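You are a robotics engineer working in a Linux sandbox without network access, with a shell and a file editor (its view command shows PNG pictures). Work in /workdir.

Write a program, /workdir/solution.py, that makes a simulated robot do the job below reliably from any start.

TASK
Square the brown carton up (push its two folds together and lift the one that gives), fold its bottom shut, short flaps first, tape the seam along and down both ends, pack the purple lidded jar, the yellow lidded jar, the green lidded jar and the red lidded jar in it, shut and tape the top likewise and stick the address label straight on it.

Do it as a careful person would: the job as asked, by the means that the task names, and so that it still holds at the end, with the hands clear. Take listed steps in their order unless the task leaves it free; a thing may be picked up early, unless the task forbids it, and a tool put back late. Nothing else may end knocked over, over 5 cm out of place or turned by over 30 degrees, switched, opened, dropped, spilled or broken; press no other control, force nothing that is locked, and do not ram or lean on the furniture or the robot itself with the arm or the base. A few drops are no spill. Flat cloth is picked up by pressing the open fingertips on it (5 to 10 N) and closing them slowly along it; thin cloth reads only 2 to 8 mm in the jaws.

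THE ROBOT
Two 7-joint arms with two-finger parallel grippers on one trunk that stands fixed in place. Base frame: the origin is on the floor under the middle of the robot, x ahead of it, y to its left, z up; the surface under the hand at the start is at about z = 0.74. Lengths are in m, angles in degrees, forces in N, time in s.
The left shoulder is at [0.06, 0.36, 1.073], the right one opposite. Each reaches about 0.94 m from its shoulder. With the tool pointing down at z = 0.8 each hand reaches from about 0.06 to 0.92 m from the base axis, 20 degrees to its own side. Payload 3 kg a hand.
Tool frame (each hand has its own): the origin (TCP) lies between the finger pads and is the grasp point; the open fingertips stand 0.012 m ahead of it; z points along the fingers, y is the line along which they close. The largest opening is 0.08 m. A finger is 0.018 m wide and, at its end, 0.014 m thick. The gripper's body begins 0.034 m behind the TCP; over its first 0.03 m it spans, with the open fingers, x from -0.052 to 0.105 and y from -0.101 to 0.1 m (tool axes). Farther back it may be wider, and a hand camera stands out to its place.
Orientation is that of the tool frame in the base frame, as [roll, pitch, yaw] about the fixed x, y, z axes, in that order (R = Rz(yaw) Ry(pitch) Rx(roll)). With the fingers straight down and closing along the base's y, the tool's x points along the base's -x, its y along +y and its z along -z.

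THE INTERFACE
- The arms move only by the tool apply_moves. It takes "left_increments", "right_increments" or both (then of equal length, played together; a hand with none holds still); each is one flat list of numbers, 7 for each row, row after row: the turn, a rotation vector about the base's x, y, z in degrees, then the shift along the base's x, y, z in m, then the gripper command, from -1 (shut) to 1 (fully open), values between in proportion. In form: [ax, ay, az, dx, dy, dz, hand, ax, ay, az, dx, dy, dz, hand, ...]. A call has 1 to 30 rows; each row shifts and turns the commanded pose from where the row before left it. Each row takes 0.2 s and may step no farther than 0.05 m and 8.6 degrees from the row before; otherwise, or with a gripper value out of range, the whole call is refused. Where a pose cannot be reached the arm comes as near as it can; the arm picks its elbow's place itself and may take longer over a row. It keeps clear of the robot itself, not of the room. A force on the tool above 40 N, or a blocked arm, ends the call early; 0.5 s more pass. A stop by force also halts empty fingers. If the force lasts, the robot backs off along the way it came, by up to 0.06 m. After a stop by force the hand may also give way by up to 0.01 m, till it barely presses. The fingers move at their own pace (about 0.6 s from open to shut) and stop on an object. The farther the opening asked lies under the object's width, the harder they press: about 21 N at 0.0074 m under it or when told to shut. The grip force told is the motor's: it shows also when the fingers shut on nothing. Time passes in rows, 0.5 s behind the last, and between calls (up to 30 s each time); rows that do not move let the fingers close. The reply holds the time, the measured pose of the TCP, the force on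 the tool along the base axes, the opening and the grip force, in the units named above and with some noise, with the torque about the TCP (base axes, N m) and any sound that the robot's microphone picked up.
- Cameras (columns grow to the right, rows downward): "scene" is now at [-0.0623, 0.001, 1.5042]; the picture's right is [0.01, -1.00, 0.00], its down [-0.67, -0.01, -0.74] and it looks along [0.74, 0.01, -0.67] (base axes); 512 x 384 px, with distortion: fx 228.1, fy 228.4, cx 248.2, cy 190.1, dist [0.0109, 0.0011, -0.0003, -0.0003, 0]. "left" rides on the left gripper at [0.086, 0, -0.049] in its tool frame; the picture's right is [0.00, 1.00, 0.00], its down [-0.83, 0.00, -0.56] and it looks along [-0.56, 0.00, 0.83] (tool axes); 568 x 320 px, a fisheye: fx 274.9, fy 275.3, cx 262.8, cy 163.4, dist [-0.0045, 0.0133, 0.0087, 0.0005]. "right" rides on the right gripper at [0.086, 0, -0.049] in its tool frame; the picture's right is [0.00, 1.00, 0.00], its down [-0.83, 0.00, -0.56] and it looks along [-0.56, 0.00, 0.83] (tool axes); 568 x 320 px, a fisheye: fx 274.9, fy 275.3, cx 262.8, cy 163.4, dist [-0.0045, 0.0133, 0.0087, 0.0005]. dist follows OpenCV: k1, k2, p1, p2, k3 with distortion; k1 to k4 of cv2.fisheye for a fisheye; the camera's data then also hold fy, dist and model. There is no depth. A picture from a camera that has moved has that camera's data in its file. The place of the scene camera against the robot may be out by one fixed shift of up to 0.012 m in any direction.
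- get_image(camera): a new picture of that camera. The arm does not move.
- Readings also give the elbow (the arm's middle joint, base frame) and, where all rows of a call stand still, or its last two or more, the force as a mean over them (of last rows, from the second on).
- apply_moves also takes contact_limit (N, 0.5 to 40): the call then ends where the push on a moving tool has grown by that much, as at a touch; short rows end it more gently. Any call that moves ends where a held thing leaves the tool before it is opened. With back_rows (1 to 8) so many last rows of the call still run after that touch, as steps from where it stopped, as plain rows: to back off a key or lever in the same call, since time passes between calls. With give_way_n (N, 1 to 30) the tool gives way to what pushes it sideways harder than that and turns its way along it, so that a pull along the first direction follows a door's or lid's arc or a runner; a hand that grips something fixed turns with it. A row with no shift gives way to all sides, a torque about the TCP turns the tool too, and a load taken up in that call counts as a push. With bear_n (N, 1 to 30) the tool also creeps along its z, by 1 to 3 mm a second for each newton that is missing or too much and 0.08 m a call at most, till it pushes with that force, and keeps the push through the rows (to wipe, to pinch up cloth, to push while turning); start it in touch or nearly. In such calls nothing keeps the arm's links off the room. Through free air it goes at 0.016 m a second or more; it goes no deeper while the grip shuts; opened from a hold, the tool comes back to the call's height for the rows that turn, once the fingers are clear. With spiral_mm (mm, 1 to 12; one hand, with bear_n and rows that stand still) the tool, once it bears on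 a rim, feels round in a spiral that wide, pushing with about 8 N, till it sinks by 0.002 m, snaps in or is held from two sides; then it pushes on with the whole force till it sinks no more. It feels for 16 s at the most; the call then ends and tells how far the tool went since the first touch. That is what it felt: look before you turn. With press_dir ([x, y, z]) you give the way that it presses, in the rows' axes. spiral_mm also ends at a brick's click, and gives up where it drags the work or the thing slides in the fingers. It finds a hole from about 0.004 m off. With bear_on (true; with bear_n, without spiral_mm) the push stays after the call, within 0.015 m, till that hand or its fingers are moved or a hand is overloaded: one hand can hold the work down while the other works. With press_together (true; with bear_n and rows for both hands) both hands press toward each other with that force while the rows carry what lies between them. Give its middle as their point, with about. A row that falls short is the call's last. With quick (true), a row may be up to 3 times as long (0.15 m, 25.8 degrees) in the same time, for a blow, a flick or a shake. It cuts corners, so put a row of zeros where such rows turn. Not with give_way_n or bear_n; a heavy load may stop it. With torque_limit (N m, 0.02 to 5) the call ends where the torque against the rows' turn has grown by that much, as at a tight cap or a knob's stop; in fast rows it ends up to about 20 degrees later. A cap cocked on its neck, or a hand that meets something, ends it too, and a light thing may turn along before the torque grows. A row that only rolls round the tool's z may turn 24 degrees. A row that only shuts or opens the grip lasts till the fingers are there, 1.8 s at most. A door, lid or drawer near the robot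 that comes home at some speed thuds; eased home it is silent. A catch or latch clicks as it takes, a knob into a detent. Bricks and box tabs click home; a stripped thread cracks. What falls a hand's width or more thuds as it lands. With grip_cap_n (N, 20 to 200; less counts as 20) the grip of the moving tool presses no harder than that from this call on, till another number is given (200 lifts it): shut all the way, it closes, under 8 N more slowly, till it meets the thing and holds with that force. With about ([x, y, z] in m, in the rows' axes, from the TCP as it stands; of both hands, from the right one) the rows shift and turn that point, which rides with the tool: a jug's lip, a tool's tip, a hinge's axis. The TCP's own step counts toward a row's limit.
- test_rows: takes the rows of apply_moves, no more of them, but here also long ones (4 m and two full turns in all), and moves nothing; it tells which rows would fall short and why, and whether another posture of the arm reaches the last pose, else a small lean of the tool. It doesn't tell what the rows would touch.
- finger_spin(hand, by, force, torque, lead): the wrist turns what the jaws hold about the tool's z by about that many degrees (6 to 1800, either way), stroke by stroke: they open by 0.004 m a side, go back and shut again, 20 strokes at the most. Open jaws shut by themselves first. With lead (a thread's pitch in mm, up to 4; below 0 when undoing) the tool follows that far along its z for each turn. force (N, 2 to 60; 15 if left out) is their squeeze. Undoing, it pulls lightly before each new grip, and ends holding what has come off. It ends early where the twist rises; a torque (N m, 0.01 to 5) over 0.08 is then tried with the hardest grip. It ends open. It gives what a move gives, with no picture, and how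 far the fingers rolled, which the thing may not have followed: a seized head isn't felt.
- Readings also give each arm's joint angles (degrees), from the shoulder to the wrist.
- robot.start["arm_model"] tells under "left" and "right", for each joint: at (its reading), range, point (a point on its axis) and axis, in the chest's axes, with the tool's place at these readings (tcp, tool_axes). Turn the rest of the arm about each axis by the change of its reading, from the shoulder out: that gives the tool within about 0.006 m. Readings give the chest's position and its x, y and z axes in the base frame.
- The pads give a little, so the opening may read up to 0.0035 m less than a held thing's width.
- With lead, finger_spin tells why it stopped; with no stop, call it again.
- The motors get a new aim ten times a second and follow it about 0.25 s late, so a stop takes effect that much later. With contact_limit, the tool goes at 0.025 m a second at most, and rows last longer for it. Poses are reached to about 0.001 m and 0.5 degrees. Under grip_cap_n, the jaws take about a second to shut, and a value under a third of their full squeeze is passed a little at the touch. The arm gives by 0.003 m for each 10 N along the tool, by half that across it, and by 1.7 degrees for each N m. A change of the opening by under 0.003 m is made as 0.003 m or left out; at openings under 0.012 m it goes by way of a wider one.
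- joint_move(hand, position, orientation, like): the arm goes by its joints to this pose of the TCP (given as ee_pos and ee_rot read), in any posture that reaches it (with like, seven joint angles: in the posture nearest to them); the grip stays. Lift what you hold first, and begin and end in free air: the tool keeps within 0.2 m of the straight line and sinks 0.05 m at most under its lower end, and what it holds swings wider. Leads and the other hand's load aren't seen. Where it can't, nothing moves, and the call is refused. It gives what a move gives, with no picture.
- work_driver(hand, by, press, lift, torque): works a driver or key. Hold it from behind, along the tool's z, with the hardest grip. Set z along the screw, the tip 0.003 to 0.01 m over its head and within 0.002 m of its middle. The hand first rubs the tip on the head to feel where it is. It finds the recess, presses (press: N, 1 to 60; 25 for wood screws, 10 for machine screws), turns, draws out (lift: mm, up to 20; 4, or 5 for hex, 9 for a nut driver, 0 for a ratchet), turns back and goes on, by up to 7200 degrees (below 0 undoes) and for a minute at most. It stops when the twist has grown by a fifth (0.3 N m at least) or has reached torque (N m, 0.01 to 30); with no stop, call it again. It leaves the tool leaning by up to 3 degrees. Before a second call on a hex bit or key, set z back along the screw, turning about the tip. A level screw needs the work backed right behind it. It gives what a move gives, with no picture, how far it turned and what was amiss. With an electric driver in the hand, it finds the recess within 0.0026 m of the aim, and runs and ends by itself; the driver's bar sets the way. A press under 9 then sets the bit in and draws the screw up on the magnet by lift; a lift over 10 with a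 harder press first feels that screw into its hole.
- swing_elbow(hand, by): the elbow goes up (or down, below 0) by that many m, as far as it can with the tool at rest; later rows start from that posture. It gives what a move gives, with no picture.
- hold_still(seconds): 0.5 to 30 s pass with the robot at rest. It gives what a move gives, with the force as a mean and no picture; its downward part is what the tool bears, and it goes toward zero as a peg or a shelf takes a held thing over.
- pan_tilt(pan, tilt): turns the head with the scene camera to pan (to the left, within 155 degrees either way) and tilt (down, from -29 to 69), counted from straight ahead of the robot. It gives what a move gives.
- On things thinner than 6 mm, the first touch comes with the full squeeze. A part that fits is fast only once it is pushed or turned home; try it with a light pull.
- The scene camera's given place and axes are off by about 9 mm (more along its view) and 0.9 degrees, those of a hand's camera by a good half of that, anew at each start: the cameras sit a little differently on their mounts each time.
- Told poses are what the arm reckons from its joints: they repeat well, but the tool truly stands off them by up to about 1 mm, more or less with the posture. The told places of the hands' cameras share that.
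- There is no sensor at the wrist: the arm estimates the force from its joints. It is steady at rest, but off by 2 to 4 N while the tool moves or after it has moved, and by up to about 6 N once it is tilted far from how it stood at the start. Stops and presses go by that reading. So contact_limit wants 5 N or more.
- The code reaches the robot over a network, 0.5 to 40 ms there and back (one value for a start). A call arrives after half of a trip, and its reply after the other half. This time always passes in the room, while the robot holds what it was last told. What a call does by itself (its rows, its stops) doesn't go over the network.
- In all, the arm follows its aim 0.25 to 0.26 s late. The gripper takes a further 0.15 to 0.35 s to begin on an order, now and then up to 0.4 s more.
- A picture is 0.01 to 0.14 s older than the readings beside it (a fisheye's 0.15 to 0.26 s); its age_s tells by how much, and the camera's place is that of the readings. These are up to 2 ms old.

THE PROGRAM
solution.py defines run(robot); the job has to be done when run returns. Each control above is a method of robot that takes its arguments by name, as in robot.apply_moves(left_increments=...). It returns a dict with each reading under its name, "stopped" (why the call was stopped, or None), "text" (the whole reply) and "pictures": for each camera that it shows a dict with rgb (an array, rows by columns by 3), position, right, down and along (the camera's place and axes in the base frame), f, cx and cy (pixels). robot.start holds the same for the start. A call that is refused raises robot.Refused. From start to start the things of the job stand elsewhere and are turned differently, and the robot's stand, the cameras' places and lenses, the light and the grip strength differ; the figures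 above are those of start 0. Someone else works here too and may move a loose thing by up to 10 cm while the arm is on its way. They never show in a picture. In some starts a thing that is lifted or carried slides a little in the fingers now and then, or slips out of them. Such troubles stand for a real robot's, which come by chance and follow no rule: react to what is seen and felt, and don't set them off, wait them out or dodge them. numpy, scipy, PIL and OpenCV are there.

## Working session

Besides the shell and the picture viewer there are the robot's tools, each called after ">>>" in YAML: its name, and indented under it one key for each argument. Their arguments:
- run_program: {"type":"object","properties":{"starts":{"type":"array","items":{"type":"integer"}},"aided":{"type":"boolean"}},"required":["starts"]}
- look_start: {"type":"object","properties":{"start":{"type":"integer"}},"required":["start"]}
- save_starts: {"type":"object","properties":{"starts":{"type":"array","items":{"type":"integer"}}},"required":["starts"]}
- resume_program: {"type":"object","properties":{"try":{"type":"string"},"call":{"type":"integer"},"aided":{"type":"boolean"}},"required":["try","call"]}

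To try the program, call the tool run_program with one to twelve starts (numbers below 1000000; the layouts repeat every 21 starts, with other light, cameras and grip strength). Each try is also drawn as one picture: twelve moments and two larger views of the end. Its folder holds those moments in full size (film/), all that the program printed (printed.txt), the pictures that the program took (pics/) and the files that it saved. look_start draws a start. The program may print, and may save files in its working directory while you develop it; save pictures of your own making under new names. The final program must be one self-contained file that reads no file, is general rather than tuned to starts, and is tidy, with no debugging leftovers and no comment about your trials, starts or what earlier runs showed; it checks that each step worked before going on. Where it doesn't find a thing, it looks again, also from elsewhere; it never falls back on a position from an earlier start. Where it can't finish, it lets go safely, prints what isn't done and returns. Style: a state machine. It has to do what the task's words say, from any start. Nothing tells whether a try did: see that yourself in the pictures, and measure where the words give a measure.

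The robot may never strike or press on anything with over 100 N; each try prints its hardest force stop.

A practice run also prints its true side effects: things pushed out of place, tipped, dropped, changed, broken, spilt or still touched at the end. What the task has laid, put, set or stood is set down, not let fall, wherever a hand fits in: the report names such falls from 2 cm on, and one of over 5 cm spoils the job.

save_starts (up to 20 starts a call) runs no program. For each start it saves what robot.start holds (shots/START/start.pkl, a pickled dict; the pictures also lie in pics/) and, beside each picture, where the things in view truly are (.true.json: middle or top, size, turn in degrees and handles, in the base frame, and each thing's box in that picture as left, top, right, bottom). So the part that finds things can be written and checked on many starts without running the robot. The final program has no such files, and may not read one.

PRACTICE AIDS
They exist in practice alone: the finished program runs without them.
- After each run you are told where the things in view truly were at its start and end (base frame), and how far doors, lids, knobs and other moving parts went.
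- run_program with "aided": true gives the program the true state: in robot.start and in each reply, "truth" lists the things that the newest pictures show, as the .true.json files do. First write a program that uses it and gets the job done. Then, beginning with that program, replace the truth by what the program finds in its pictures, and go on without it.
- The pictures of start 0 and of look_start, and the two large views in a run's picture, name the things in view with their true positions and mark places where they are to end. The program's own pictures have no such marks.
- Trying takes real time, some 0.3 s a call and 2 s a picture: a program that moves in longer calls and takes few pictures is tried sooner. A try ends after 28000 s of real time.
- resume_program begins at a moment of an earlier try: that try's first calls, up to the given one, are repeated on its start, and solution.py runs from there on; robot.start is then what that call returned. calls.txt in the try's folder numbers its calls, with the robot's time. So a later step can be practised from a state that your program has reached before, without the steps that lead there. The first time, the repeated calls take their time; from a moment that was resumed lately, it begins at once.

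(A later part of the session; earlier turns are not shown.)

```bash
cd /workdir; sed -n 341,700p src/c_job.py
```

```text
        self.fold_one("right", 34)
        arms.wait(10)
        self.press_flaps(LONG_FLAP, (70, 50), 0.045, 1, 34, SHUT, step=0.02)
        return self.expect(LONG_FLAP, 45)

    # ---- taping

    def press_down(self, hand, force, most):
        """Lowers a hand that is about to touch till it bears down with that force."""
        arms = self.arms
        rest, depth = arms.force(hand)[2], 0.0
        while depth < most:
            missing = force - (arms.force(hand)[2] - rest)
            if missing < 2:
                return
            stride = min(0.008, missing / 1800)
            depth += stride
            arms.move(hand, arms.shifted(hand, -stride * Z), step=0.004)
        raise Setback("nothing is under the hand")

    def hold_shut(self):
        """The left hand presses both long flaps down, a finger on each, and so also holds the carton in place."""
        arms, carton = self.arms, self.carton
        tool = leaning(-carton.u, 20)
        arms.go(left=[(carton.at(-0.06, 0.05, 0.12), None, OPEN), (carton.at(-0.06, 0, 0.085), tool)],
                right=[(carton.at(-0.03, -0.25, 0.14),), (level(vec(0.6, -0.42, 0), 1.0), DOWN)])
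        arms.go(left=(carton.at(-0.06, 0, 0.02),), step=0.008)
        self.press_down("left", 20, 0.03)
        return "take_gun"

    def find_gun(self):
        return self.find("tape gun", lambda views: self.eyes.gun(views, vec(0.78, -0.38, 0), 0.27),
                         *({"right": (vec(x, y, z), rot(Z, turn) @ DOWN)}
                           for x, y, z, turn in ((0.6, -0.42, 1.0, 0), (0.66, -0.45, 1.08, 40))))

    @staticmethod
    def on_handle(middle, yaw):
        return level(middle, TABLE + 0.029) + rot(Z, yaw) @ GUN_HOLD, rot(Z, yaw) @ rot(Y, -GUN_DROOP) @ DOWN

    def take_gun(self):
        arms, gun = self.arms, self.find_gun()
        for _ in range(3):
            hold, tool = self.on_handle(*gun)
            arms.go(right=(hold + 0.1 * Z, tool, opening(0.05)))
            gun = self.eyes.gun(self.eyes.shoot("right"), gun[0], 0.16) or self.find_gun()
            if np.linalg.norm(self.on_handle(*gun)[0] - hold) < 0.01:
                break
        hold, tool = self.on_handle(*gun)
        arms.go(right=(hold + 0.05 * Z, tool))
        if not arms.go(right=(hold,), step=0.015, contact_limit=10):
            raise Setback("the fingers have met something above the handle")
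        arms.set_grip("right", SHUT)
        if not arms.holds("right", HANDLE):
            raise Setback("the handle is not between the fingers")
        fetched_back = self.gun_astray
        self.gun_home = self.gun_home if fetched_back else gun
        self.in_hand, self.gun_astray = "gun", True
        arms.go(right=(hold + 0.25 * Z,), step=0.02)
        return "return_gun" if fetched_back else "tape_far_end"

    def roller_at(self, u, z, tilt, twist=0.0):
        """The tool's pose that has the gun's roller there on the seam, its handle tilted toward +u."""
        carton = self.carton
        gun = frame(-carton.v, -(Z * cosd(tilt) + carton.u * sind(tilt)))
        return carton.at(u, 0, z) + gun @ (GUN_HOLD - GUN_ROLLER), gun @ rot(Y, -GUN_DROOP) @ DOWN @ rot(Z, twist)

    def roll(self, *places, step=0.005):
        self.arms.go(right=[self.roller_at(*place) for place in places], step=step, turn=3)

    def tape_far_end(self):
        """Starts the tape on the far wall; twisting the handle in the jaws is what presses the roller on."""
        arms = self.arms
        twist = max(6.0, 17 - 1.1 * (arms.reading["right_gripper_force"] - 21))
        arms.go(right=(vec(0.65, -0.32, 1.12), self.roller_at(0, 0, 15)[1]))
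        arms.go(right=[self.roller_at(AT_WALL + 0.02, 0.04, 5), self.roller_at(AT_WALL + 0.012, -0.05, 5)], step=0.03)
        for more in (0, 6):
            self.roll((AT_WALL - 0.003, -0.05, 5), (AT_WALL - 0.003, -0.05, 5, twist + more))
            arms.sounds.clear()
            self.roll((AT_WALL - 0.003, -0.002, 5, twist + more + 7))
            if arms.heard("rip"):
                break
            self.roll((AT_WALL + 0.003, -0.002, 5), (AT_WALL + 0.003, -0.045, 5))
        else:
            raise Setback("the tape does not stick")
        self.roll((AT_WALL - 0.003, 0.016, 5), (AT_WALL - 0.005, 0.032, 5), (0.088, 0.032, 3))
        return "tape_seam"

    def tape_seam(self):
        arms, carton = self.arms, self.carton
        self.roll((0.088, 0.008, 3), step=0.003)
        self.roll((0.02, 0.008, 3))
        tool = leaning(carton.v, 40)
        rim = carton.at(0.02, 0.055, 0) - tool @ vec(FINGER_HALF, 0, TIP)
        arms.go(left=arms.shifted("left", 0.02 * Z), step=0.01)
        arms.go(left=[arms.shifted("left", 0.05 * Z), (carton.at(-0.1, 0.12, 0.08), rot(Z, -45) @ arms.aim["left"][1]),
                      (rim + 0.05 * Z + 0.04 * carton.v, tool, opening(0.05)), (rim + 0.008 * Z,)])
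        self.press_down("left", 22, 0.035)
        self.roll((-0.02, 0.008, -4), (-0.06, 0.008, -15), (-0.094, 0.008, -28), step=0.006)
        return "tape_near_end"

    def tape_near_end(self):
        """Rolls down the near wall, pressing till the jaws just give, and breaks the tape off."""
        arms, carton = self.arms, self.carton
        self.roll((-0.106, 0.008, -42), (-AT_WALL - 0.003, 0.003, -60), (-AT_WALL - 0.003, -0.008, -78), step=0.008)
        gap, force = arms.gap("right"), arms.force("right") @ carton.u
        for depth in np.arange(0.001, 0.014, 0.002):
            self.roll((depth - AT_WALL, -0.008, -78))
            if arms.gap("right") > gap + 0.0004 or force - arms.force("right") @ carton.u > 9:
                break
        for z in (-0.019, -0.03, -0.041, -0.052):
            self.roll((depth + 0.002 - AT_WALL, z, -78))
        arms.sounds.clear()
        self.roll((-AT_WALL - 0.02, -0.052, -70), (-AT_WALL - 0.04, -0.03, -50), (-AT_WALL - 0.04, 0.07, -25), step=0.012)
        if not arms.heard("snap"):
            raise Setback("the tape has not parted")
        arms.go(left=arms.shifted("left", 0.02 * Z), step=0.01)
        arms.go(left=(carton.at(0, 0.16, 0.14), leaning(carton.v, 10)))
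        carton.flaps = dict.fromkeys(FLAPS, 90.0)
        return "return_gun"

    def return_gun(self):
        arms = self.arms
        hold, tool = self.on_handle(*self.gun_home)
        if arms.aim["right"][1][2, 2] > -0.7:
            arms.go(right=(vec(0.6, -0.32, 1.12), self.roller_at(0, 0, 15)[1]))
        arms.go(right=[(hold + 0.25 * Z, tool), (hold + 0.03 * Z,)])
        arms.go(right=(hold,), step=0.006)
        arms.set_grip("right", opening(0.05))
        self.in_hand = None
        arms.go(right=(hold + 0.08 * Z,))
        middle, yaw = self.find_gun()
        self.gun_astray = np.linalg.norm(middle - self.gun_home[0]) > 0.035 or abs(yaw - self.gun_home[1]) > 20
        return "take_stock"

    def check_tape(self):
        """The tape has to lie along the whole seam and down both end walls."""
        carton, eyes = self.carton, self.eyes
        shares = [eyes.taped(eyes.latest, carton, (carton.at(-0.09, 0, 0), carton.at(0.09, 0, 0)), Z)]
        self.arms.go(left=(carton.at(-0.14, 0.03, 0.1), leaning(-carton.u, 10)),
                     right=(carton.at(0.13, -0.03, 0.1), leaning(carton.u, -5)))
        views = eyes.shoot(*HANDS)
        for end in (-1, 1):
            u = end * (HALF_LENGTH + CARD / 2)
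            shares.append(eyes.taped(views, carton, (carton.at(u, 0, -0.008), carton.at(u, 0, -0.042)), end * carton.u))
        self.taped = min(shares) > 0.9
        if self.taped:
            return "take_stock"
        self.hover()
        return "hold_shut"

    # ---- turning over

    def turn_over(self):
        """Clasps the long walls between both hands and rolls the carton onto its bottom."""
        arms, carton = self.arms, self.carton

        goal = Carton(vec(self.edge + WORK_INSET - 0.005, WORK_Y, 0), WORK_YAW + 2, upright=True)

        def clasp(height, place, roll, pitch, slack):
            """Both hands' poses; their fingertips grip only while they meet the wall nearly square."""
            across, poses = place.v, {}
            reach = HALF_WIDTH + CARD / 2 + TIP * cosd(pitch) + FINGER_HALF * abs(sind(pitch)) + slack
            for hand in HANDS:
                outward = SIDE[hand] * across
                tool = rot(across, roll) @ frame(-outward * cosd(pitch) - Z * sind(pitch), -Z)
                poses[hand] = (level(place.lid, height) + reach * outward, tool)
            return poses

        def through(*stages, **options):
            arms.both(lambda h: [clasp(*stage)[h] for stage in stages], **options)

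        low, high, squeeze = 0.846, 0.93, -0.006
        rest = TABLE + carton.lid[2] - low + 0.003
        for hand in HANDS:
            arms.move(hand, (carton.at(-0.03, SIDE[hand] * 0.2, 0.14), leaning(-carton.u, 0), OPEN))
            arms.swing(hand, *clasp(0.97, carton, 0, 30, 0.08)[hand], CLASP_POSTURE[hand])
        through((high, carton, 0, 20, 0.03), (low, carton, 0, 11, 0.012))
        through((low, carton, 0, 11, squeeze), step=0.004)
        through((low + 0.02, carton, 0, 11, squeeze), step=0.006)
        through((high, goal, 0, 8, squeeze), step=0.015, turn=3)
        through(*[(high, goal, roll, 8 - 16 * roll / 180, squeeze) for roll in range(5, 181, 5)], turn=5.1)
        through((rest + 0.015, goal, 180, -11, squeeze), step=0.015)
        through((rest, goal, 180, -11, squeeze), step=0.004)
        through((rest, goal, 180, -11, 0.01), step=0.004)
        through((rest + 0.03, goal, 180, -30, 0.03), (rest + 0.16, goal, 180, -35, 0.1))
        self.carton, self.taped = goal, False
        for hand in HANDS:
            arms.swing(hand, goal.at(-0.03, SIDE[hand] * 0.2, 0.17), leaning(-goal.u, 0), PLAIN_POSTURE[hand])
        return "take_stock"

    # ---- packing

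    def find_jar(self, colour):
        return self.find(f"{colour} jar", lambda views: self.eyes.jar(views, colour, vec(0.78, 0.24, 0), 0.25),
                         *({"left": (vec(x, y, z), rot(Z, turn) @ DOWN)}
                           for x, y, z, turn in ((0.68, 0.24, 0.98, 0), (0.7, 0.3, 1.06, -50), (0.66, 0.1, 1.06, 0))))

    @staticmethod
    def on_lid(lid):
        """The hand tips forward where the jar is too far for it upright."""
        away = level(lid - SHOULDER["left"], 0)
        tip = math.degrees(math.asin(np.clip((np.linalg.norm(away) - UPRIGHT_REACH) / WRIST, 0, 0.6)))
        return lid + (TIP - JAR_PINCH) * Z, leaning(-unit(away), tip)

    def take_jar(self):
        arms, colour = self.arms, next(colour for colour in JARS if colour not in self.packed)
        arms.go(right=(vec(0.55, -0.33, 1.0), DOWN))
        lid = self.find_jar(colour)
        for _ in range(3):
            hold, tool = self.on_lid(lid)
            arms.go(left=(hold + 0.06 * Z, tool, opening(0.068)))
            lid = self.eyes.jar(self.eyes.shoot("left"), colour, lid, 0.12)
            if lid is None:
                lid = self.find_jar(colour)
            elif np.linalg.norm(self.on_lid(lid)[0] - hold) < 0.012:
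                break
        hold, tool = self.on_lid(lid)
        arms.go(left=(hold + 0.025 * Z, tool), step=0.015)
        if not arms.go(left=(hold,), step=0.005, contact_limit=8):
            raise Setback("the fingers have met something above the lid")
        arms.set_grip("left", SHUT)
        if not arms.holds("left", 2 * LID_RADIUS):
            raise Setback("the lid is not between the fingers")
        self.in_hand, self.jar_foot = colour, tool.T @ (lid - JAR_HEIGHT * Z - hold)
        arms.go(left=(hold + 0.03 * Z,), step=0.01)
        arms.go(left=(level(hold + 0.03 * unit(SHOULDER["left"] - hold), 0.96),), step=0.025)
        return "put_jar"

    def put_jar(self):
        arms, carton = self.arms, self.carton
        u, v = JAR_PLACES[self.in_hand]
        tool = leaning(-np.sign(v) * carton.v, 0)
        place = level(carton.at(u, v, 0), TABLE + 2 * CARD) - tool @ self.jar_foot
        arms.go(left=(level(place, 0.96), tool), step=0.025)
        arms.go(left=(place + 0.03 * Z,), step=0.015)
        arms.go(left=(place + 0.012 * Z,), step=0.006)
        arms.go(left=(place,), step=0.003)
        arms.set_grip("left", opening(0.06))
        self.in_hand = None
        arms.go(left=(place + 0.05 * Z,), step=0.01)
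        arms.go(left=[(level(place, 0.96),), (carton.at(-0.03, 0.06, 0.14), DOWN)])
        return "take_stock"

    # ---- labelling

    def fetch_label(self):
        """Pinches the label's overhanging end and peels it off the feeder."""
        arms = self.arms
        middle, yaw = self.find("label", lambda views: self.eyes.label(views, vec(0.82, -0.29, FEEDER_TOP), 0, 0.15, 40),
                                *({"right": (vec(0.66, y, z), DOWN)} for y, z in ((-0.29, 0.98), (-0.36, 1.06))))
        ahead = heading(yaw)
        tool = frame(ahead * cosd(42) - Z * sind(42), -heading(yaw + 90))

        def tips(x, z):
            return middle + (x + LABEL_PINCH - LABEL_LENGTH / 2) * ahead + z * Z - TIP * tool[:, 2], tool

        arms.go(right=(vec(0.6, -0.33, 1.0), rot(Z, 90) @ DOWN, opening(0.03)))
        arms.swing("right", *tips(-0.06, 0.13), LABEL_POSTURE)
        arms.go(right=tips(-0.04, 0.07))
        seen = self.eyes.label(self.eyes.shoot("right"), middle, yaw, 0.012, 4)
        if seen is None:
            raise Setback("the label is no longer where it was")
        middle = seen[0]
        arms.go(right=tips(-0.035, 0), step=0.02)
        arms.go(right=tips(0, 0), step=0.008)
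        arms.set_grip("right", opening(0.016))
        arms.go(right=[tips(0.002, 0.01), tips(0.006, 0.02)], step=0.005)
        arms.set_grip("right", SHUT)
        arms.go(right=[tips(*place) for place in ((0.01, 0.04), (0.015, 0.07), (0, 0.11), (-0.03, 0.15))], step=0.008)
        return "lay_label"

    def lay_label(self):
        """Touches the hanging end down and rolls the label onto the lid; the left hand keeps it there."""
        arms, carton = self.arms, self.carton
        tool = frame(carton.u * cosd(35) - Z * sind(35), -carton.v)
        end = LABEL_PLACE[0] + LABEL_LENGTH / 2

        def tips(back, z):
            return carton.at(end - back, LABEL_PLACE[1], z) - TIP * tool[:, 2], tool

        arms.go(right=tips(0.068, 0.13))
        arms.go(right=[tips(*place) for place in ((0.068, 0.07), (0.082, 0.05), (0.092, 0.03), (0.0965, 0.017))], step=0.004)
        press = rot(carton.u, -12) @ frame(-Z, carton.u)
        arms.go(left=[(carton.at(0.06, 0.14, 0.08), press, SHUT), (carton.at(end, LABEL_PLACE[1], 0.05),),
                      (carton.at(end - 0.013, LABEL_PLACE[1], 0.018),)])
        self.press_down("left", 8, 0.015)
        arms.set_grip("right", opening(0.014))
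        arms.go(right=[tips(0.105, 0.019), tips(0.12, 0.02), tips(0.15, 0.03)], step=0.003)
        arms.go(left=arms.shifted("left", 0.05 * Z), right=tips(0.2, 0.12))
        arms.go(left=[(carton.at(0.03, 0.14, 0.12),), (carton.at(-0.03, 0.2, 0.14), leaning(carton.v, 5), OPEN)])
        return "smooth_label"

    def smooth_label(self):
        arms, carton = self.arms, self.carton
        tool = leaning(-carton.u, 0)
        arms.swing("right", carton.at(-0.06, -0.05, 0.14), tool, PLAIN_POSTURE["right"])
        for gap in (0.004, 0.042):
            path = []
            for u in LABEL_PLACE[0] + np.linspace(1, -1, 7) * (LABEL_LENGTH / 2 - 0.008):
                path += [(carton.at(u, LABEL_PLACE[1], z), tool, opening(gap)) for z in (0.018, 0.005, 0.005, 0.018)]
            arms.go(right=(carton.at(0, LABEL_PLACE[1], 0.04), tool, opening(gap)))
            arms.go(right=path, step=0.005)
        self.hover()
        self.labelled = self.eyes.label(self.eyes.latest, carton.at(*LABEL_PLACE, 0), carton.yaw, 0.03, 16) is not None
        return "stand_clear"

    def stand_clear(self):
        self.arms.both(lambda h: (vec(0.5, SIDE[h] * 0.3, OVERHEAD), DOWN, OPEN))
        return "done"
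```

```bash
cd /workdir; cat src/b_see.py
```

```text
# ---------------------------------------------------------------- pictures


HUES = {"purple": (295, 25), "yellow": (54, 8), "green": (125, 30), "red": (4, 10)}     # middle and spread


class View:
    """A hand camera's picture; `mount` is the shift and the turn by which the camera sits off its told place."""

    def __init__(self, picture, mount):
        self.rgb = np.ascontiguousarray(picture["rgb"])
        self.lens = np.array([[picture["f"], 0, picture["cx"]], [0, picture["fy"], picture["cy"]], [0, 0, 1]])
        self.bend = vec(*picture["dist"])
        axes = np.column_stack([picture[axis] for axis in ("right", "down", "along")])
        self.told = vec(*picture["position"]), Rotation.from_matrix(axes).as_matrix()
        self.remount(mount)

    def remount(self, mount):
        position, axes = self.told
        self.eye = position + axes @ mount[:3]
        self.axes = axes @ Rotation.from_rotvec(mount[3:]).as_matrix()

    def px(self, points):
        seen = (points - self.eye) @ self.axes
        aside = np.hypot(seen[..., 0], seen[..., 1]) + 1e-9
        angle = np.arctan2(aside, seen[..., 2])
        scale = angle * np.polyval([*self.bend[::-1], 1], np.minimum(angle, 1.4) ** 2) / aside
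        return seen[..., :2] * scale[..., None] * np.diag(self.lens)[:2] + self.lens[:2, 2]

    def on(self, pixels, z):
        """Where the rays through these pixels meet the level z."""
        plain = cv2.fisheye.undistortPoints(np.reshape(pixels, (-1, 1, 2)).astype(float), self.lens, self.bend)
        rays = np.column_stack([plain[:, 0], np.ones(len(plain))]) @ self.axes.T
        return self.eye + rays * (z - self.eye[2]) / rays[:, 2:]

    def sample(self, image, points, outside=0.0):
        return pick(image, self.px(points), outside)

    def shows(self, points):
        pixels = self.px(points)
        return ((pixels > 4) & (pixels < vec(*self.rgb.shape[1::-1]) - 5)).all(axis=-1)

    def ridges(self):
        """The picture's edges, thinned, as their clearness times the cosine and sine of twice their normal's angle."""
        lab = blurred(cv2.cvtColor(self.rgb.astype(np.float32) / 255, cv2.COLOR_RGB2Lab), 0.8)
        across, down = (cv2.Scharr(lab, -1, *order) / 32 for order in ((1, 0), (0, 1)))
        double = blurred(np.dstack([(across ** 2 - down ** 2).sum(axis=2), 2 * (across * down).sum(axis=2)]), 0.7)
        power, angle = cv2.cartToPolar(double[..., 0], double[..., 1])
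        normal = np.dstack([np.cos(angle / 2), np.sin(angle / 2)])
        pixels = np.dstack(np.meshgrid(*map(np.arange, power.shape[::-1])))
        crest = (power >= pick(power, pixels + normal)) & (power > pick(power, pixels - normal))
        return double * (crest / (power + max(1.5, 4 * np.median(power))))[..., None]

    @functools.lru_cache(8)
    def edges(self, width):
        spread = blurred(self.ridges, width) * (width * math.sqrt(2 * math.pi))
        return spread / np.maximum(1, np.linalg.norm(spread, axis=2, keepdims=True))

    @functools.lru_cache(8)
    def tint(self, colour):
        """How much each pixel is of this colour, from 0 to 1."""
        smooth = blurred(self.rgb.astype(np.float32) / 255, 1.0)
        hue, saturation, brightness = cv2.split(cv2.cvtColor(smooth, cv2.COLOR_RGB2HSV))
        if colour == "white":
            return np.clip(3 - saturation / 0.1, 0, 1) * (brightness > 0.5)
        middle, spread = HUES[colour]
        return np.exp(-0.5 * (((hue - middle + 180) % 360 - 180) / spread) ** 2) * np.clip(saturation / 0.12 - 1, 0, 1)

    def project(self, dashes):
        """The middles of short pieces of edge in the picture, and their normals."""
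        ends = self.px(dashes)
        along = ends[..., 1, :] - ends[..., 0, :]
        along /= np.linalg.norm(along, axis=-1, keepdims=True) + 1e-9
        return ends.mean(axis=-2), along[..., ::-1] * (-1, 1)

    def support(self, pixels, normals, width):
        """How clearly the picture has edges with these normals at these pixels, from -1 to 1."""
        found, x, y = pick(self.edges(width), pixels), normals[..., 0], normals[..., 1]
        return found[..., 0] * (x * x - y * y) + found[..., 1] * 2 * x * y


def pick(image, pixels, outside=0.0):
    table = np.reshape(pixels, (-1, pixels.shape[-2], 2)).astype(np.float32)
    values = cv2.remap(image, table, None, cv2.INTER_LINEAR, borderValue=(outside,) * 4)
    return values.reshape(pixels.shape[:-1] + image.shape[2:])


def blurred(image, width):
    return cv2.GaussianBlur(image, (0, 0), width)


def grid(corner, far_corner, pitch, z):
    x, y = (np.arange(a, b, pitch) for a, b in zip(corner, far_corner))
    return np.stack(np.broadcast_arrays(x[:, None], y[None, :], z), axis=-1)


def grain_matches(views, spots, reach):
    """Pairs of pixels that show the same spot of the table's grain, with how sharply each pair is fixed."""
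    half, plans, matches = 14, [], []
    for view in views:
        grey = np.log(view.rgb.astype(np.float32).sum(axis=2) + 10)
        plan = view.sample(grey, spots, np.nan)
        plan[np.linalg.norm(spots - view.eye, axis=2) > 0.55] = np.nan
        plans.append(blurred(plan, 0.8) - cv2.blur(np.nan_to_num(plan), (11, 11)))
    wide, pitch = half + reach, spots[1, 0, 0] - spots[0, 0, 0]
    for a, b in itertools.combinations(range(len(views)), 2):
        for i, j in itertools.product(*(range(wide, size - wide, half) for size in spots.shape[:2])):
            patch = plans[a][i - half:i + half, j - half:j + half]
            around = plans[b][i - wide:i + wide, j - wide:j + wide]
            if np.isnan(patch).any() or np.isnan(around).any():
                continue
            likeness = cv2.matchTemplate(around, patch, cv2.TM_CCOEFF_NORMED)
            m, n = np.unravel_index(likeness[1:-1, 1:-1].argmax(), (2 * reach - 1,) * 2)
            peak = likeness[m:m + 3, n:n + 3].astype(float)
            slope = vec(peak[2, 1] - peak[0, 1], peak[1, 2] - peak[1, 0]) / 2
            mixed = (peak[2, 0] + peak[0, 2] - peak[0, 0] - peak[2, 2]) / 4
            curve = np.array([[2 * peak[1, 1] - peak[0, 1] - peak[2, 1], mixed],
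                              [mixed, 2 * peak[1, 1] - peak[1, 0] - peak[1, 2]]])
            sharpness, ways = np.linalg.eigh(curve)
            if peak[1, 1] < 0.6 or peak[1, 1] < peak.max() or sharpness[0] <= 0:
                continue
            shift = vec(m, n) + 1 - reach + np.linalg.solve(curve + 0.005 * np.eye(2), slope)
            weight = (ways * np.sqrt(np.maximum(sharpness - 0.02, 0))).T
            matches.append((a, b, views[a].px(spots[i, j]), views[b].px(spots[i, j] + pitch * vec(*shift, 0)), weight))
    return [np.array(column) for column in zip(*matches)]


def find_mount(views, spots):
    """The camera's mount that makes its pictures of the table agree."""
    mount = np.zeros(6)
    for reach, tolerances in ((12, (0.002, 0.0008, 0.0003)), (4, (0.0002,))):
        first, second, here, there, weights = grain_matches(views, spots, reach)

        def misfit(trial):
            apart = np.zeros((len(weights), 3))
            for k, view in enumerate(views):
                view.remount(trial)
                for which, pixels, sign in ((first == k, here, 1), (second == k, there, -1)):
                    if which.any():
                        apart[which] += sign * view.on(pixels[which], TABLE)
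            return np.einsum("nij,nj->ni", weights, apart[:, :2]).ravel()

        for tolerance in tolerances:
            mount = least_squares(misfit, mount, loss="cauchy", f_scale=tolerance, x_scale=[1, 1, 1, 3, 3, 3]).x
        errors = np.abs(misfit(mount)).reshape(-1, 2).max(axis=1)
    return mount, errors


# ---------------------------------------------------------------- shapes


def dashed(corners, pitch=0.01):
    """Short pieces of edge along a line through the corners."""
    pieces = []
    for a, b in zip(corners, corners[1:]):
        count = max(1, round(float(np.linalg.norm(b - a)) / pitch + 0.01))
        shares = (np.arange(count)[:, None] + vec(0.4, 0.6)) / count
        pieces.append(a + shares[..., None] * (b - a))
    return np.concatenate(pieces)


def ring(middle, radius, count):
    angles = (np.arange(count)[:, None] + vec(0.4, 0.6)) * 2 * math.pi / count
    return middle + radius * np.stack([np.cos(angles), np.sin(angles), 0 * angles], axis=-1)


def oblong(half_x, half_y, z, pitch=0.01):
    return dashed([vec(i * half_x, j * half_y, z) for i, j in ((1, 1), (-1, 1), (-1, -1), (1, -1), (1, 1))], pitch)


class Shape:
    """A thing's edges; they depend on its x, y and yaw and on further values, each known to within its `leeway`."""
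    leeway = (0.02, 0.02, 10)

    def __init__(self, outline=None, colour=None, spots=None):
        self.outline, self.colour, self.spots = outline, colour, spots

    def dashes(self, values):
        return self.outline @ rot(Z, values[2]).T + level(values, 0)

    def unhidden(self, values, view):
        return np.ones(len(self.outline), bool)

    def visible(self, values, view):
        return view.shows(self.dashes(values)[:, 0]) & self.unhidden(values, view)

    def coloured(self, values, views, shifts=np.zeros((1, 3))):
        """How well the thing's colour shows where it should, from 0 to 1."""
        if self.colour is None:
            return np.ones(len(shifts))
        spots = self.spots @ rot(Z, values[2]).T + level(values, 0) + shifts[:, None]
        return np.max([view.sample(view.tint(self.colour), spots).mean(axis=1) for view in views], axis=0)

    def score(self, values, views):
        dashes = self.dashes(values)
        found = np.concatenate([view.support(*view.project(dashes), 1.2)[self.visible(values, view)] for view in views])
        least = 0.8 * max(self.unhidden(values, view).sum() for view in views)
        return found.sum() / max(len(found), least) * min(1.0, 1.5 * self.coloured(values, views)[0])

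    def search(self, values, views, reach, swing, pitch=0.004, turn=2.0, width=4.0):
        """The best of a lattice of places and headings around `values`."""
        steps = np.arange(-round(reach / pitch), round(reach / pitch) + 1) * pitch
        shifts = vec(*[(x, y, 0) for x in steps for y in steps])
        masks = [np.flatnonzero(self.unhidden(values, view)) for view in views]
        thin = 1 + sum(map(len, masks)) // 250
        best, best_values = -np.inf, None
        for more in np.arange(-round(swing / turn), round(swing / turn) + 1) * turn:
            trial = np.array(values, float)
            trial[2] += more
            dashes = self.dashes(trial)
            total = sum(view.support(*view.project(dashes[mask[::thin]] + shifts[:, None, None]), width).sum(axis=1)
                        for view, mask in zip(views, masks)) * self.coloured(trial, views, shifts)
            if total.max() > best:
                trial[:2] += shifts[total.argmax(), :2]
                best, best_values = total.max(), trial
        return best_values

    def sweep(self, values, views, index, choices, trust=1.0):
        """The best of these choices for one value, judged by the edges that it moves; `trust` favours small changes."""
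        step = np.eye(len(values))[index]
        moved = np.abs(self.dashes(values + step) - self.dashes(values)).max(axis=(1, 2)) > 5e-4

        def merit(trial):
            dashes = self.dashes(trial)[moved]
            found = np.concatenate([view.support(*view.project(dashes), 2.5)[self.visible(trial, view)[moved]]
                                    for view in views])
            weight = trust if abs(trial[index] - values[index]) < 15 else 1.0
            return max(0.1, (found - 0.15).sum()) * weight * self.coloured(trial, views)[0] ** 2

        return max((values + step * (choice - values[index]) for choice in choices), key=merit)

    def settle(self, values, views, windows=(4, 3, 2.2, 1.6, 1.2, 1.0, 1.0)):
        """Draws the shape onto the nearest edges in the pictures."""
        start, leeway = np.array(values, float), vec(*self.leeway)
        values, offsets = start.copy(), np.arange(-10, 10.1, 0.5)
        for window in windows:
            masks = [self.visible(values, view) for view in views]
            nudged = np.array([self.dashes(values + 0.01 * step) for step in [0 * leeway, *np.diag(leeway)]])
            slopes, profiles = [], []
            for view, mask in zip(views, masks):
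                if mask.any():
                    pixels, normals = view.project(nudged[:, mask])
                    slopes.append(((pixels[1:] - pixels[0]) * normals[0]).sum(axis=2).T / 0.01)
                    across = pixels[0, :, None] + offsets[:, None] * normals[0, :, None]
                    profiles.append(np.maximum(0, view.support(across, normals[0, :, None], 0.8)) ** 2)
            if not slopes:
                break
            slopes, profiles, change = np.concatenate(slopes), np.concatenate(profiles), 0 * leeway
            for _ in range(4):
                near = profiles * np.exp(-0.5 * ((offsets - (slopes @ change)[:, None]) / window) ** 2)
                mass = near.sum(axis=1) + 1e-9
                weighed = slopes.T * mass / (mass + 1)
                change = np.linalg.solve(weighed @ slopes + 30 * np.eye(len(leeway)),
                                         weighed @ (near @ offsets / mass) + 30 * (start - values) / leeway)
            values += change * leeway
        return values


class Cardboard(Shape):
    """The carton's twelve plates."""
    LENGTH, WIDTH = 0.19, 0.14

    def tube(self, corner, upper, lower):
        """Middles, axes and half sizes of the plates; x runs along the long walls and z along the tube."""
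        side, plates = heading(corner), []
        walls = ((side * self.WIDTH / 2, Y), (-side * self.WIDTH / 2, -Y),
                 (-X * self.LENGTH / 2, heading(corner + 90)), (X * self.LENGTH / 2, heading(corner - 90)))
        for k, (middle, outward) in enumerate(walls):
            middle, along = middle + outward * CARD / 2, vec(-outward[1], outward[0], 0)
            length, inset = (self.LENGTH, 0.0) if k < 2 else (self.WIDTH, CARD)
            plates.append((middle, (along, Z, outward), (length / 2, WALL / 2, CARD / 2)))
            for end, angle in ((Z, upper[k]), (-Z, lower)):
                way, normal = cosd(angle) * end - sind(angle) * outward, cosd(angle) * outward + sind(angle) * end
                plates.append((middle + (WALL / 2 - inset) * end + FLAP / 2 * way, (along, way, normal),
                               (length / 2 - CARD, FLAP / 2, CARD / 2)))
        return [np.array(part) for part in zip(*plates)]

    def locate(self, start, views, least):
        """Looks near `start` first, and farther off unless the carton is plainly there."""
        found = []
        for lattice in ((0.024, 8), (0.15, 39, 0.006, 3.0, 6.0)):
            values = self.unfold(self.settle(self.search(start, views, *lattice), views), views)
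            found.append((self.score(values, views), values))
            note("card", values, found[-1][0])
            if found[-1][0] > least and np.linalg.norm((values - start)[:2]) < 0.02 and abs(values[2] - start[2]) < 7:
                break
        score, values = max(found, key=lambda pair: pair[0])
        return values if score > least else None

    def dashes(self, values):
        middles, axes, halves = self.plates(values)
        if self.outline is None:
            self.outline = [np.concatenate([oblong(x, y, z, 0.014), oblong(x, y, -z, 0.014)]) for x, y, z in halves]
        return np.concatenate([own @ turn + middle for own, turn, middle in zip(self.outline, axes, middles)])

    def unhidden(self, values, view):
        points = self.dashes(values).mean(axis=1)
        middles, axes, halves = self.plates(values)
        eye = np.einsum("pij,pj->pi", axes, view.eye - middles)[:, None]
        rays = np.einsum("pij,nj->pni", axes, points - view.eye) + 1e-12
        faces = (np.array([halves, -halves])[:, :, None] * vec(0.99, 0.99, 0.9) - eye) / rays
        enters, leaves = faces.min(axis=0).max(axis=2), faces.max(axis=0).min(axis=2)
        return ~((enters < leaves) & (enters < 0.998)).any(axis=0)


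class FlatShape(Cardboard):
    """Values: x, y, yaw and the angle by which the carton has opened."""
    leeway = (0.02, 0.02, 10, 10)

    def unfold(self, values, views):
        return self.settle(self.sweep(values, views, 3, range(1, 120, 2)), views)

    def plates(self, values):
        middles, axes, halves = self.tube(values[3], (0, 0, 0, 0), 0)
        turn = np.array([-Y, Z, -X]) @ rot(Z, values[2]).T
        return (middles + heading(values[3]) * self.WIDTH / 2) @ turn + level(values, TABLE + CARD), axes @ turn, halves


class StandingShape(Cardboard):
    """Values: x, y, yaw, skew and the angles of the upper flaps."""
    leeway = (0.02, 0.02, 10, 5, 30, 30, 30, 30)

    def __init__(self, upright):
        super().__init__()
        self.upright = upright

    def unfold(self, values, views):
        """The long flaps' angles, and the short ones' unless the long ones hold them down."""
        for index in range(4, 8):
            if index >= 6 and min(values[4:6]) > FOLDED:
                values[index] = 88
            else:
                values = self.sweep(values, views, index, range(-100, 71, 2), 1.6)
        return self.settle(values, views)

    def plates(self, values):
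        middles, axes, halves = self.tube(90 + values[3], values[4:], 90 if self.upright else 0)
        turn = rot(Z, values[2]).T
        height = TABLE + WALL / 2 + (CARD / 2 if self.upright else FLAP)
        return middles @ turn + level(values, height), axes @ turn, halves


class TapedShape(StandingShape):
    """The flaps are shut, and the tape hides the seam."""
    leeway = (0.02, 0.02, 10, 5, 0.01, 0.01, 0.01, 0.01)

    def unfold(self, values, views):
        return values

    def unhidden(self, values, view):
        aside = (self.dashes(values).mean(axis=1) - level(values, 0)) @ heading(values[2] + 90)
        return super().unhidden(values, view) & (np.abs(aside) > 0.01)


def lid_shape(colour, top):
    return Shape(ring(top * Z, LID_RADIUS, 24), colour, ring(top * Z, 0.6 * LID_RADIUS, 8)[:, 0])


def label_shape(z):
    return Shape(oblong(LABEL_LENGTH / 2, LABEL_WIDTH / 2, z), "white", oblong(0.048, 0.03, z, 0.03)[:, 0])


def gun_shapes():
    """The roll of tape alone and the whole gun, both about the roll's middle."""
    top = TABLE + 0.055
    roll = np.concatenate([ring(top * Z, 0.054, 32), ring(top * Z, 0.037, 24)])
    hub = ring(top * Z, 0.027, 8)[:, 0]
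    handle = oblong(0.061, 0.011, top - 0.013, 0.007) + vec(-0.0915, -0.017, 0) - GUN_ROLL
    roller = ring(level(GUN_ROLLER - GUN_ROLL, top) + 0.0015 * Y, 0.0115, 10)
    grip = oblong(0.02, 0.003, top - 0.01)[:, 0] + vec(-0.06, -0.017, 0) - GUN_ROLL
    return Shape(roll, "red", hub), Shape(np.concatenate([roll, handle, roller]), "red", np.concatenate([hub, grip]))


class Eyes:
    """Finds the things in the hand cameras' pictures; each finder returns None where it sees none."""

    def __init__(self, arms):
        self.arms = arms
        self.mount = {h: np.zeros(6) for h in HANDS}
        self.latest = []

    def shoot(self, *hands):
        self.arms.wait(0.5)
        self.latest = [View(self.arms.call("get_image", camera=h)["pictures"][h], self.mount[h]) for h in hands]
        return self.latest

    def calibrate(self, hand, views):
        """Learns from views of the table how the camera truly sits."""
        middle = np.mean([view.eye[1] for view in views])
        self.mount[hand], errors = find_mount(views, grid((0.55, middle - 0.3), (0.95, middle + 0.3), 0.0015, TABLE))
        return np.sum(errors < 0.0003) > 200

    @staticmethod
    def table_edge(views):
        spots = grid((0.45, -0.5), (0.7, 0.5), 0.001, TABLE)[:, ::10]
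        steps = 0
        for view in views:
            lab = view.sample(cv2.cvtColor(view.rgb.astype(np.float32) / 255, cv2.COLOR_RGB2Lab), spots, np.nan)
            steps += np.nansum(np.minimum(np.linalg.norm(lab[4:] - lab[:-4], axis=2), 20), axis=1)
        return float(spots[2 + np.argmax(steps), 0, 0])

    @staticmethod
    def flat(views, guess):
        shape, start = FlatShape(), vec(*guess.middle[:2], guess.yaw, guess.angle)
        values = shape.locate(start, views, 0.3)
        return None if values is None else Flat(values, values[2], values[3])

    @staticmethod
    def carton(views, guess):
        shape = (TapedShape if guess.shut else StandingShape)(guess.upright)
        values = shape.locate(vec(*guess.lid[:2], guess.yaw, guess.skew, *(guess.flaps[flap] for flap in FLAPS)), views, 0.3)
        if values is None:
            return None
        return Carton(values, values[2], guess.upright, values[3], dict(zip(FLAPS, values[4:])), guess.shut)

    @staticmethod
    def taped(views, carton, strip, facing):
        """The share of a line on the carton that lies under tape, which is redder than the card beside it."""
        line, leads = np.linspace(*strip, 16), []
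        for view in views:
            if (view.eye - line[0]) @ facing > 0.03:
                redness = np.log((view.rgb[..., 0] + 5.0) / (view.rgb[..., 2] + 5.0)).astype(np.float32)
                rows = view.sample(blurred(redness, 1.5), line + vec(-0.05, -0.008, 0.008, 0.05)[:, None, None] * carton.v)
                leads.append(rows[1:3].min(axis=0) - rows[[0, 3]].mean(axis=0))
        note("tape", 0, np.max(leads, axis=0))
        return np.mean(np.max(leads, axis=0) > 0.2)

    @staticmethod
    def jar(views, colour, guess, reach, floors=(BOARD_TOP, TABLE)):
        """The middle of a standing jar's lid."""
        found = []
        for top in np.add(floors, JAR_HEIGHT):
            shape = lid_shape(colour, top)
            values = shape.settle(shape.search(level(guess, 0), views, reach, 0), views)
            found.append((shape.score(values, views), top, values))
        score, top, values = max(found, key=lambda item: item[:2])
        note("jar", values, [f[0] for f in found], shape.coloured(values, views))
        return level(values, top) if score > 0.35 else None

    def in_carton(self, views, colour, carton):
        """The middle of the jar's lid, if the jar stands in the carton; one camera at least can see it there."""
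        for view in views:
            lid = self.jar([view], colour, carton.lid, 0.08, (TABLE + 2 * CARD,))
            if lid is not None and carton.contains(lid):
                return lid
        return None

    @staticmethod
    def gun(views, guess, reach):
        """The middle and the heading of the tape gun, lying with its roll upward."""
        roll, whole = gun_shapes()
        values = roll.settle(roll.search(level(guess, 0), views, reach, 0), views)
        values = whole.settle(whole.sweep(values, views, 2, range(-180, 180, 2)), views)
        note("gun", values, whole.score(values, views), whole.coloured(values, views))
        if whole.score(values, views) < 0.35:
            return None
        return level(values, 0) - rot(Z, values[2]) @ GUN_ROLL, values[2]

    @staticmethod
    def label(views, guess, yaw, reach, swing):
        shape = label_shape(guess[2])
        values = shape.settle(shape.search(vec(*guess[:2], yaw), views, reach, swing, turn=4.0), views)
        note("label", values, shape.score(values, views), shape.coloured(values, views))
        return (level(values, guess[2]), values[2]) if shape.score(values, views) > 0.45 else None


def note(*a):
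    pass
```

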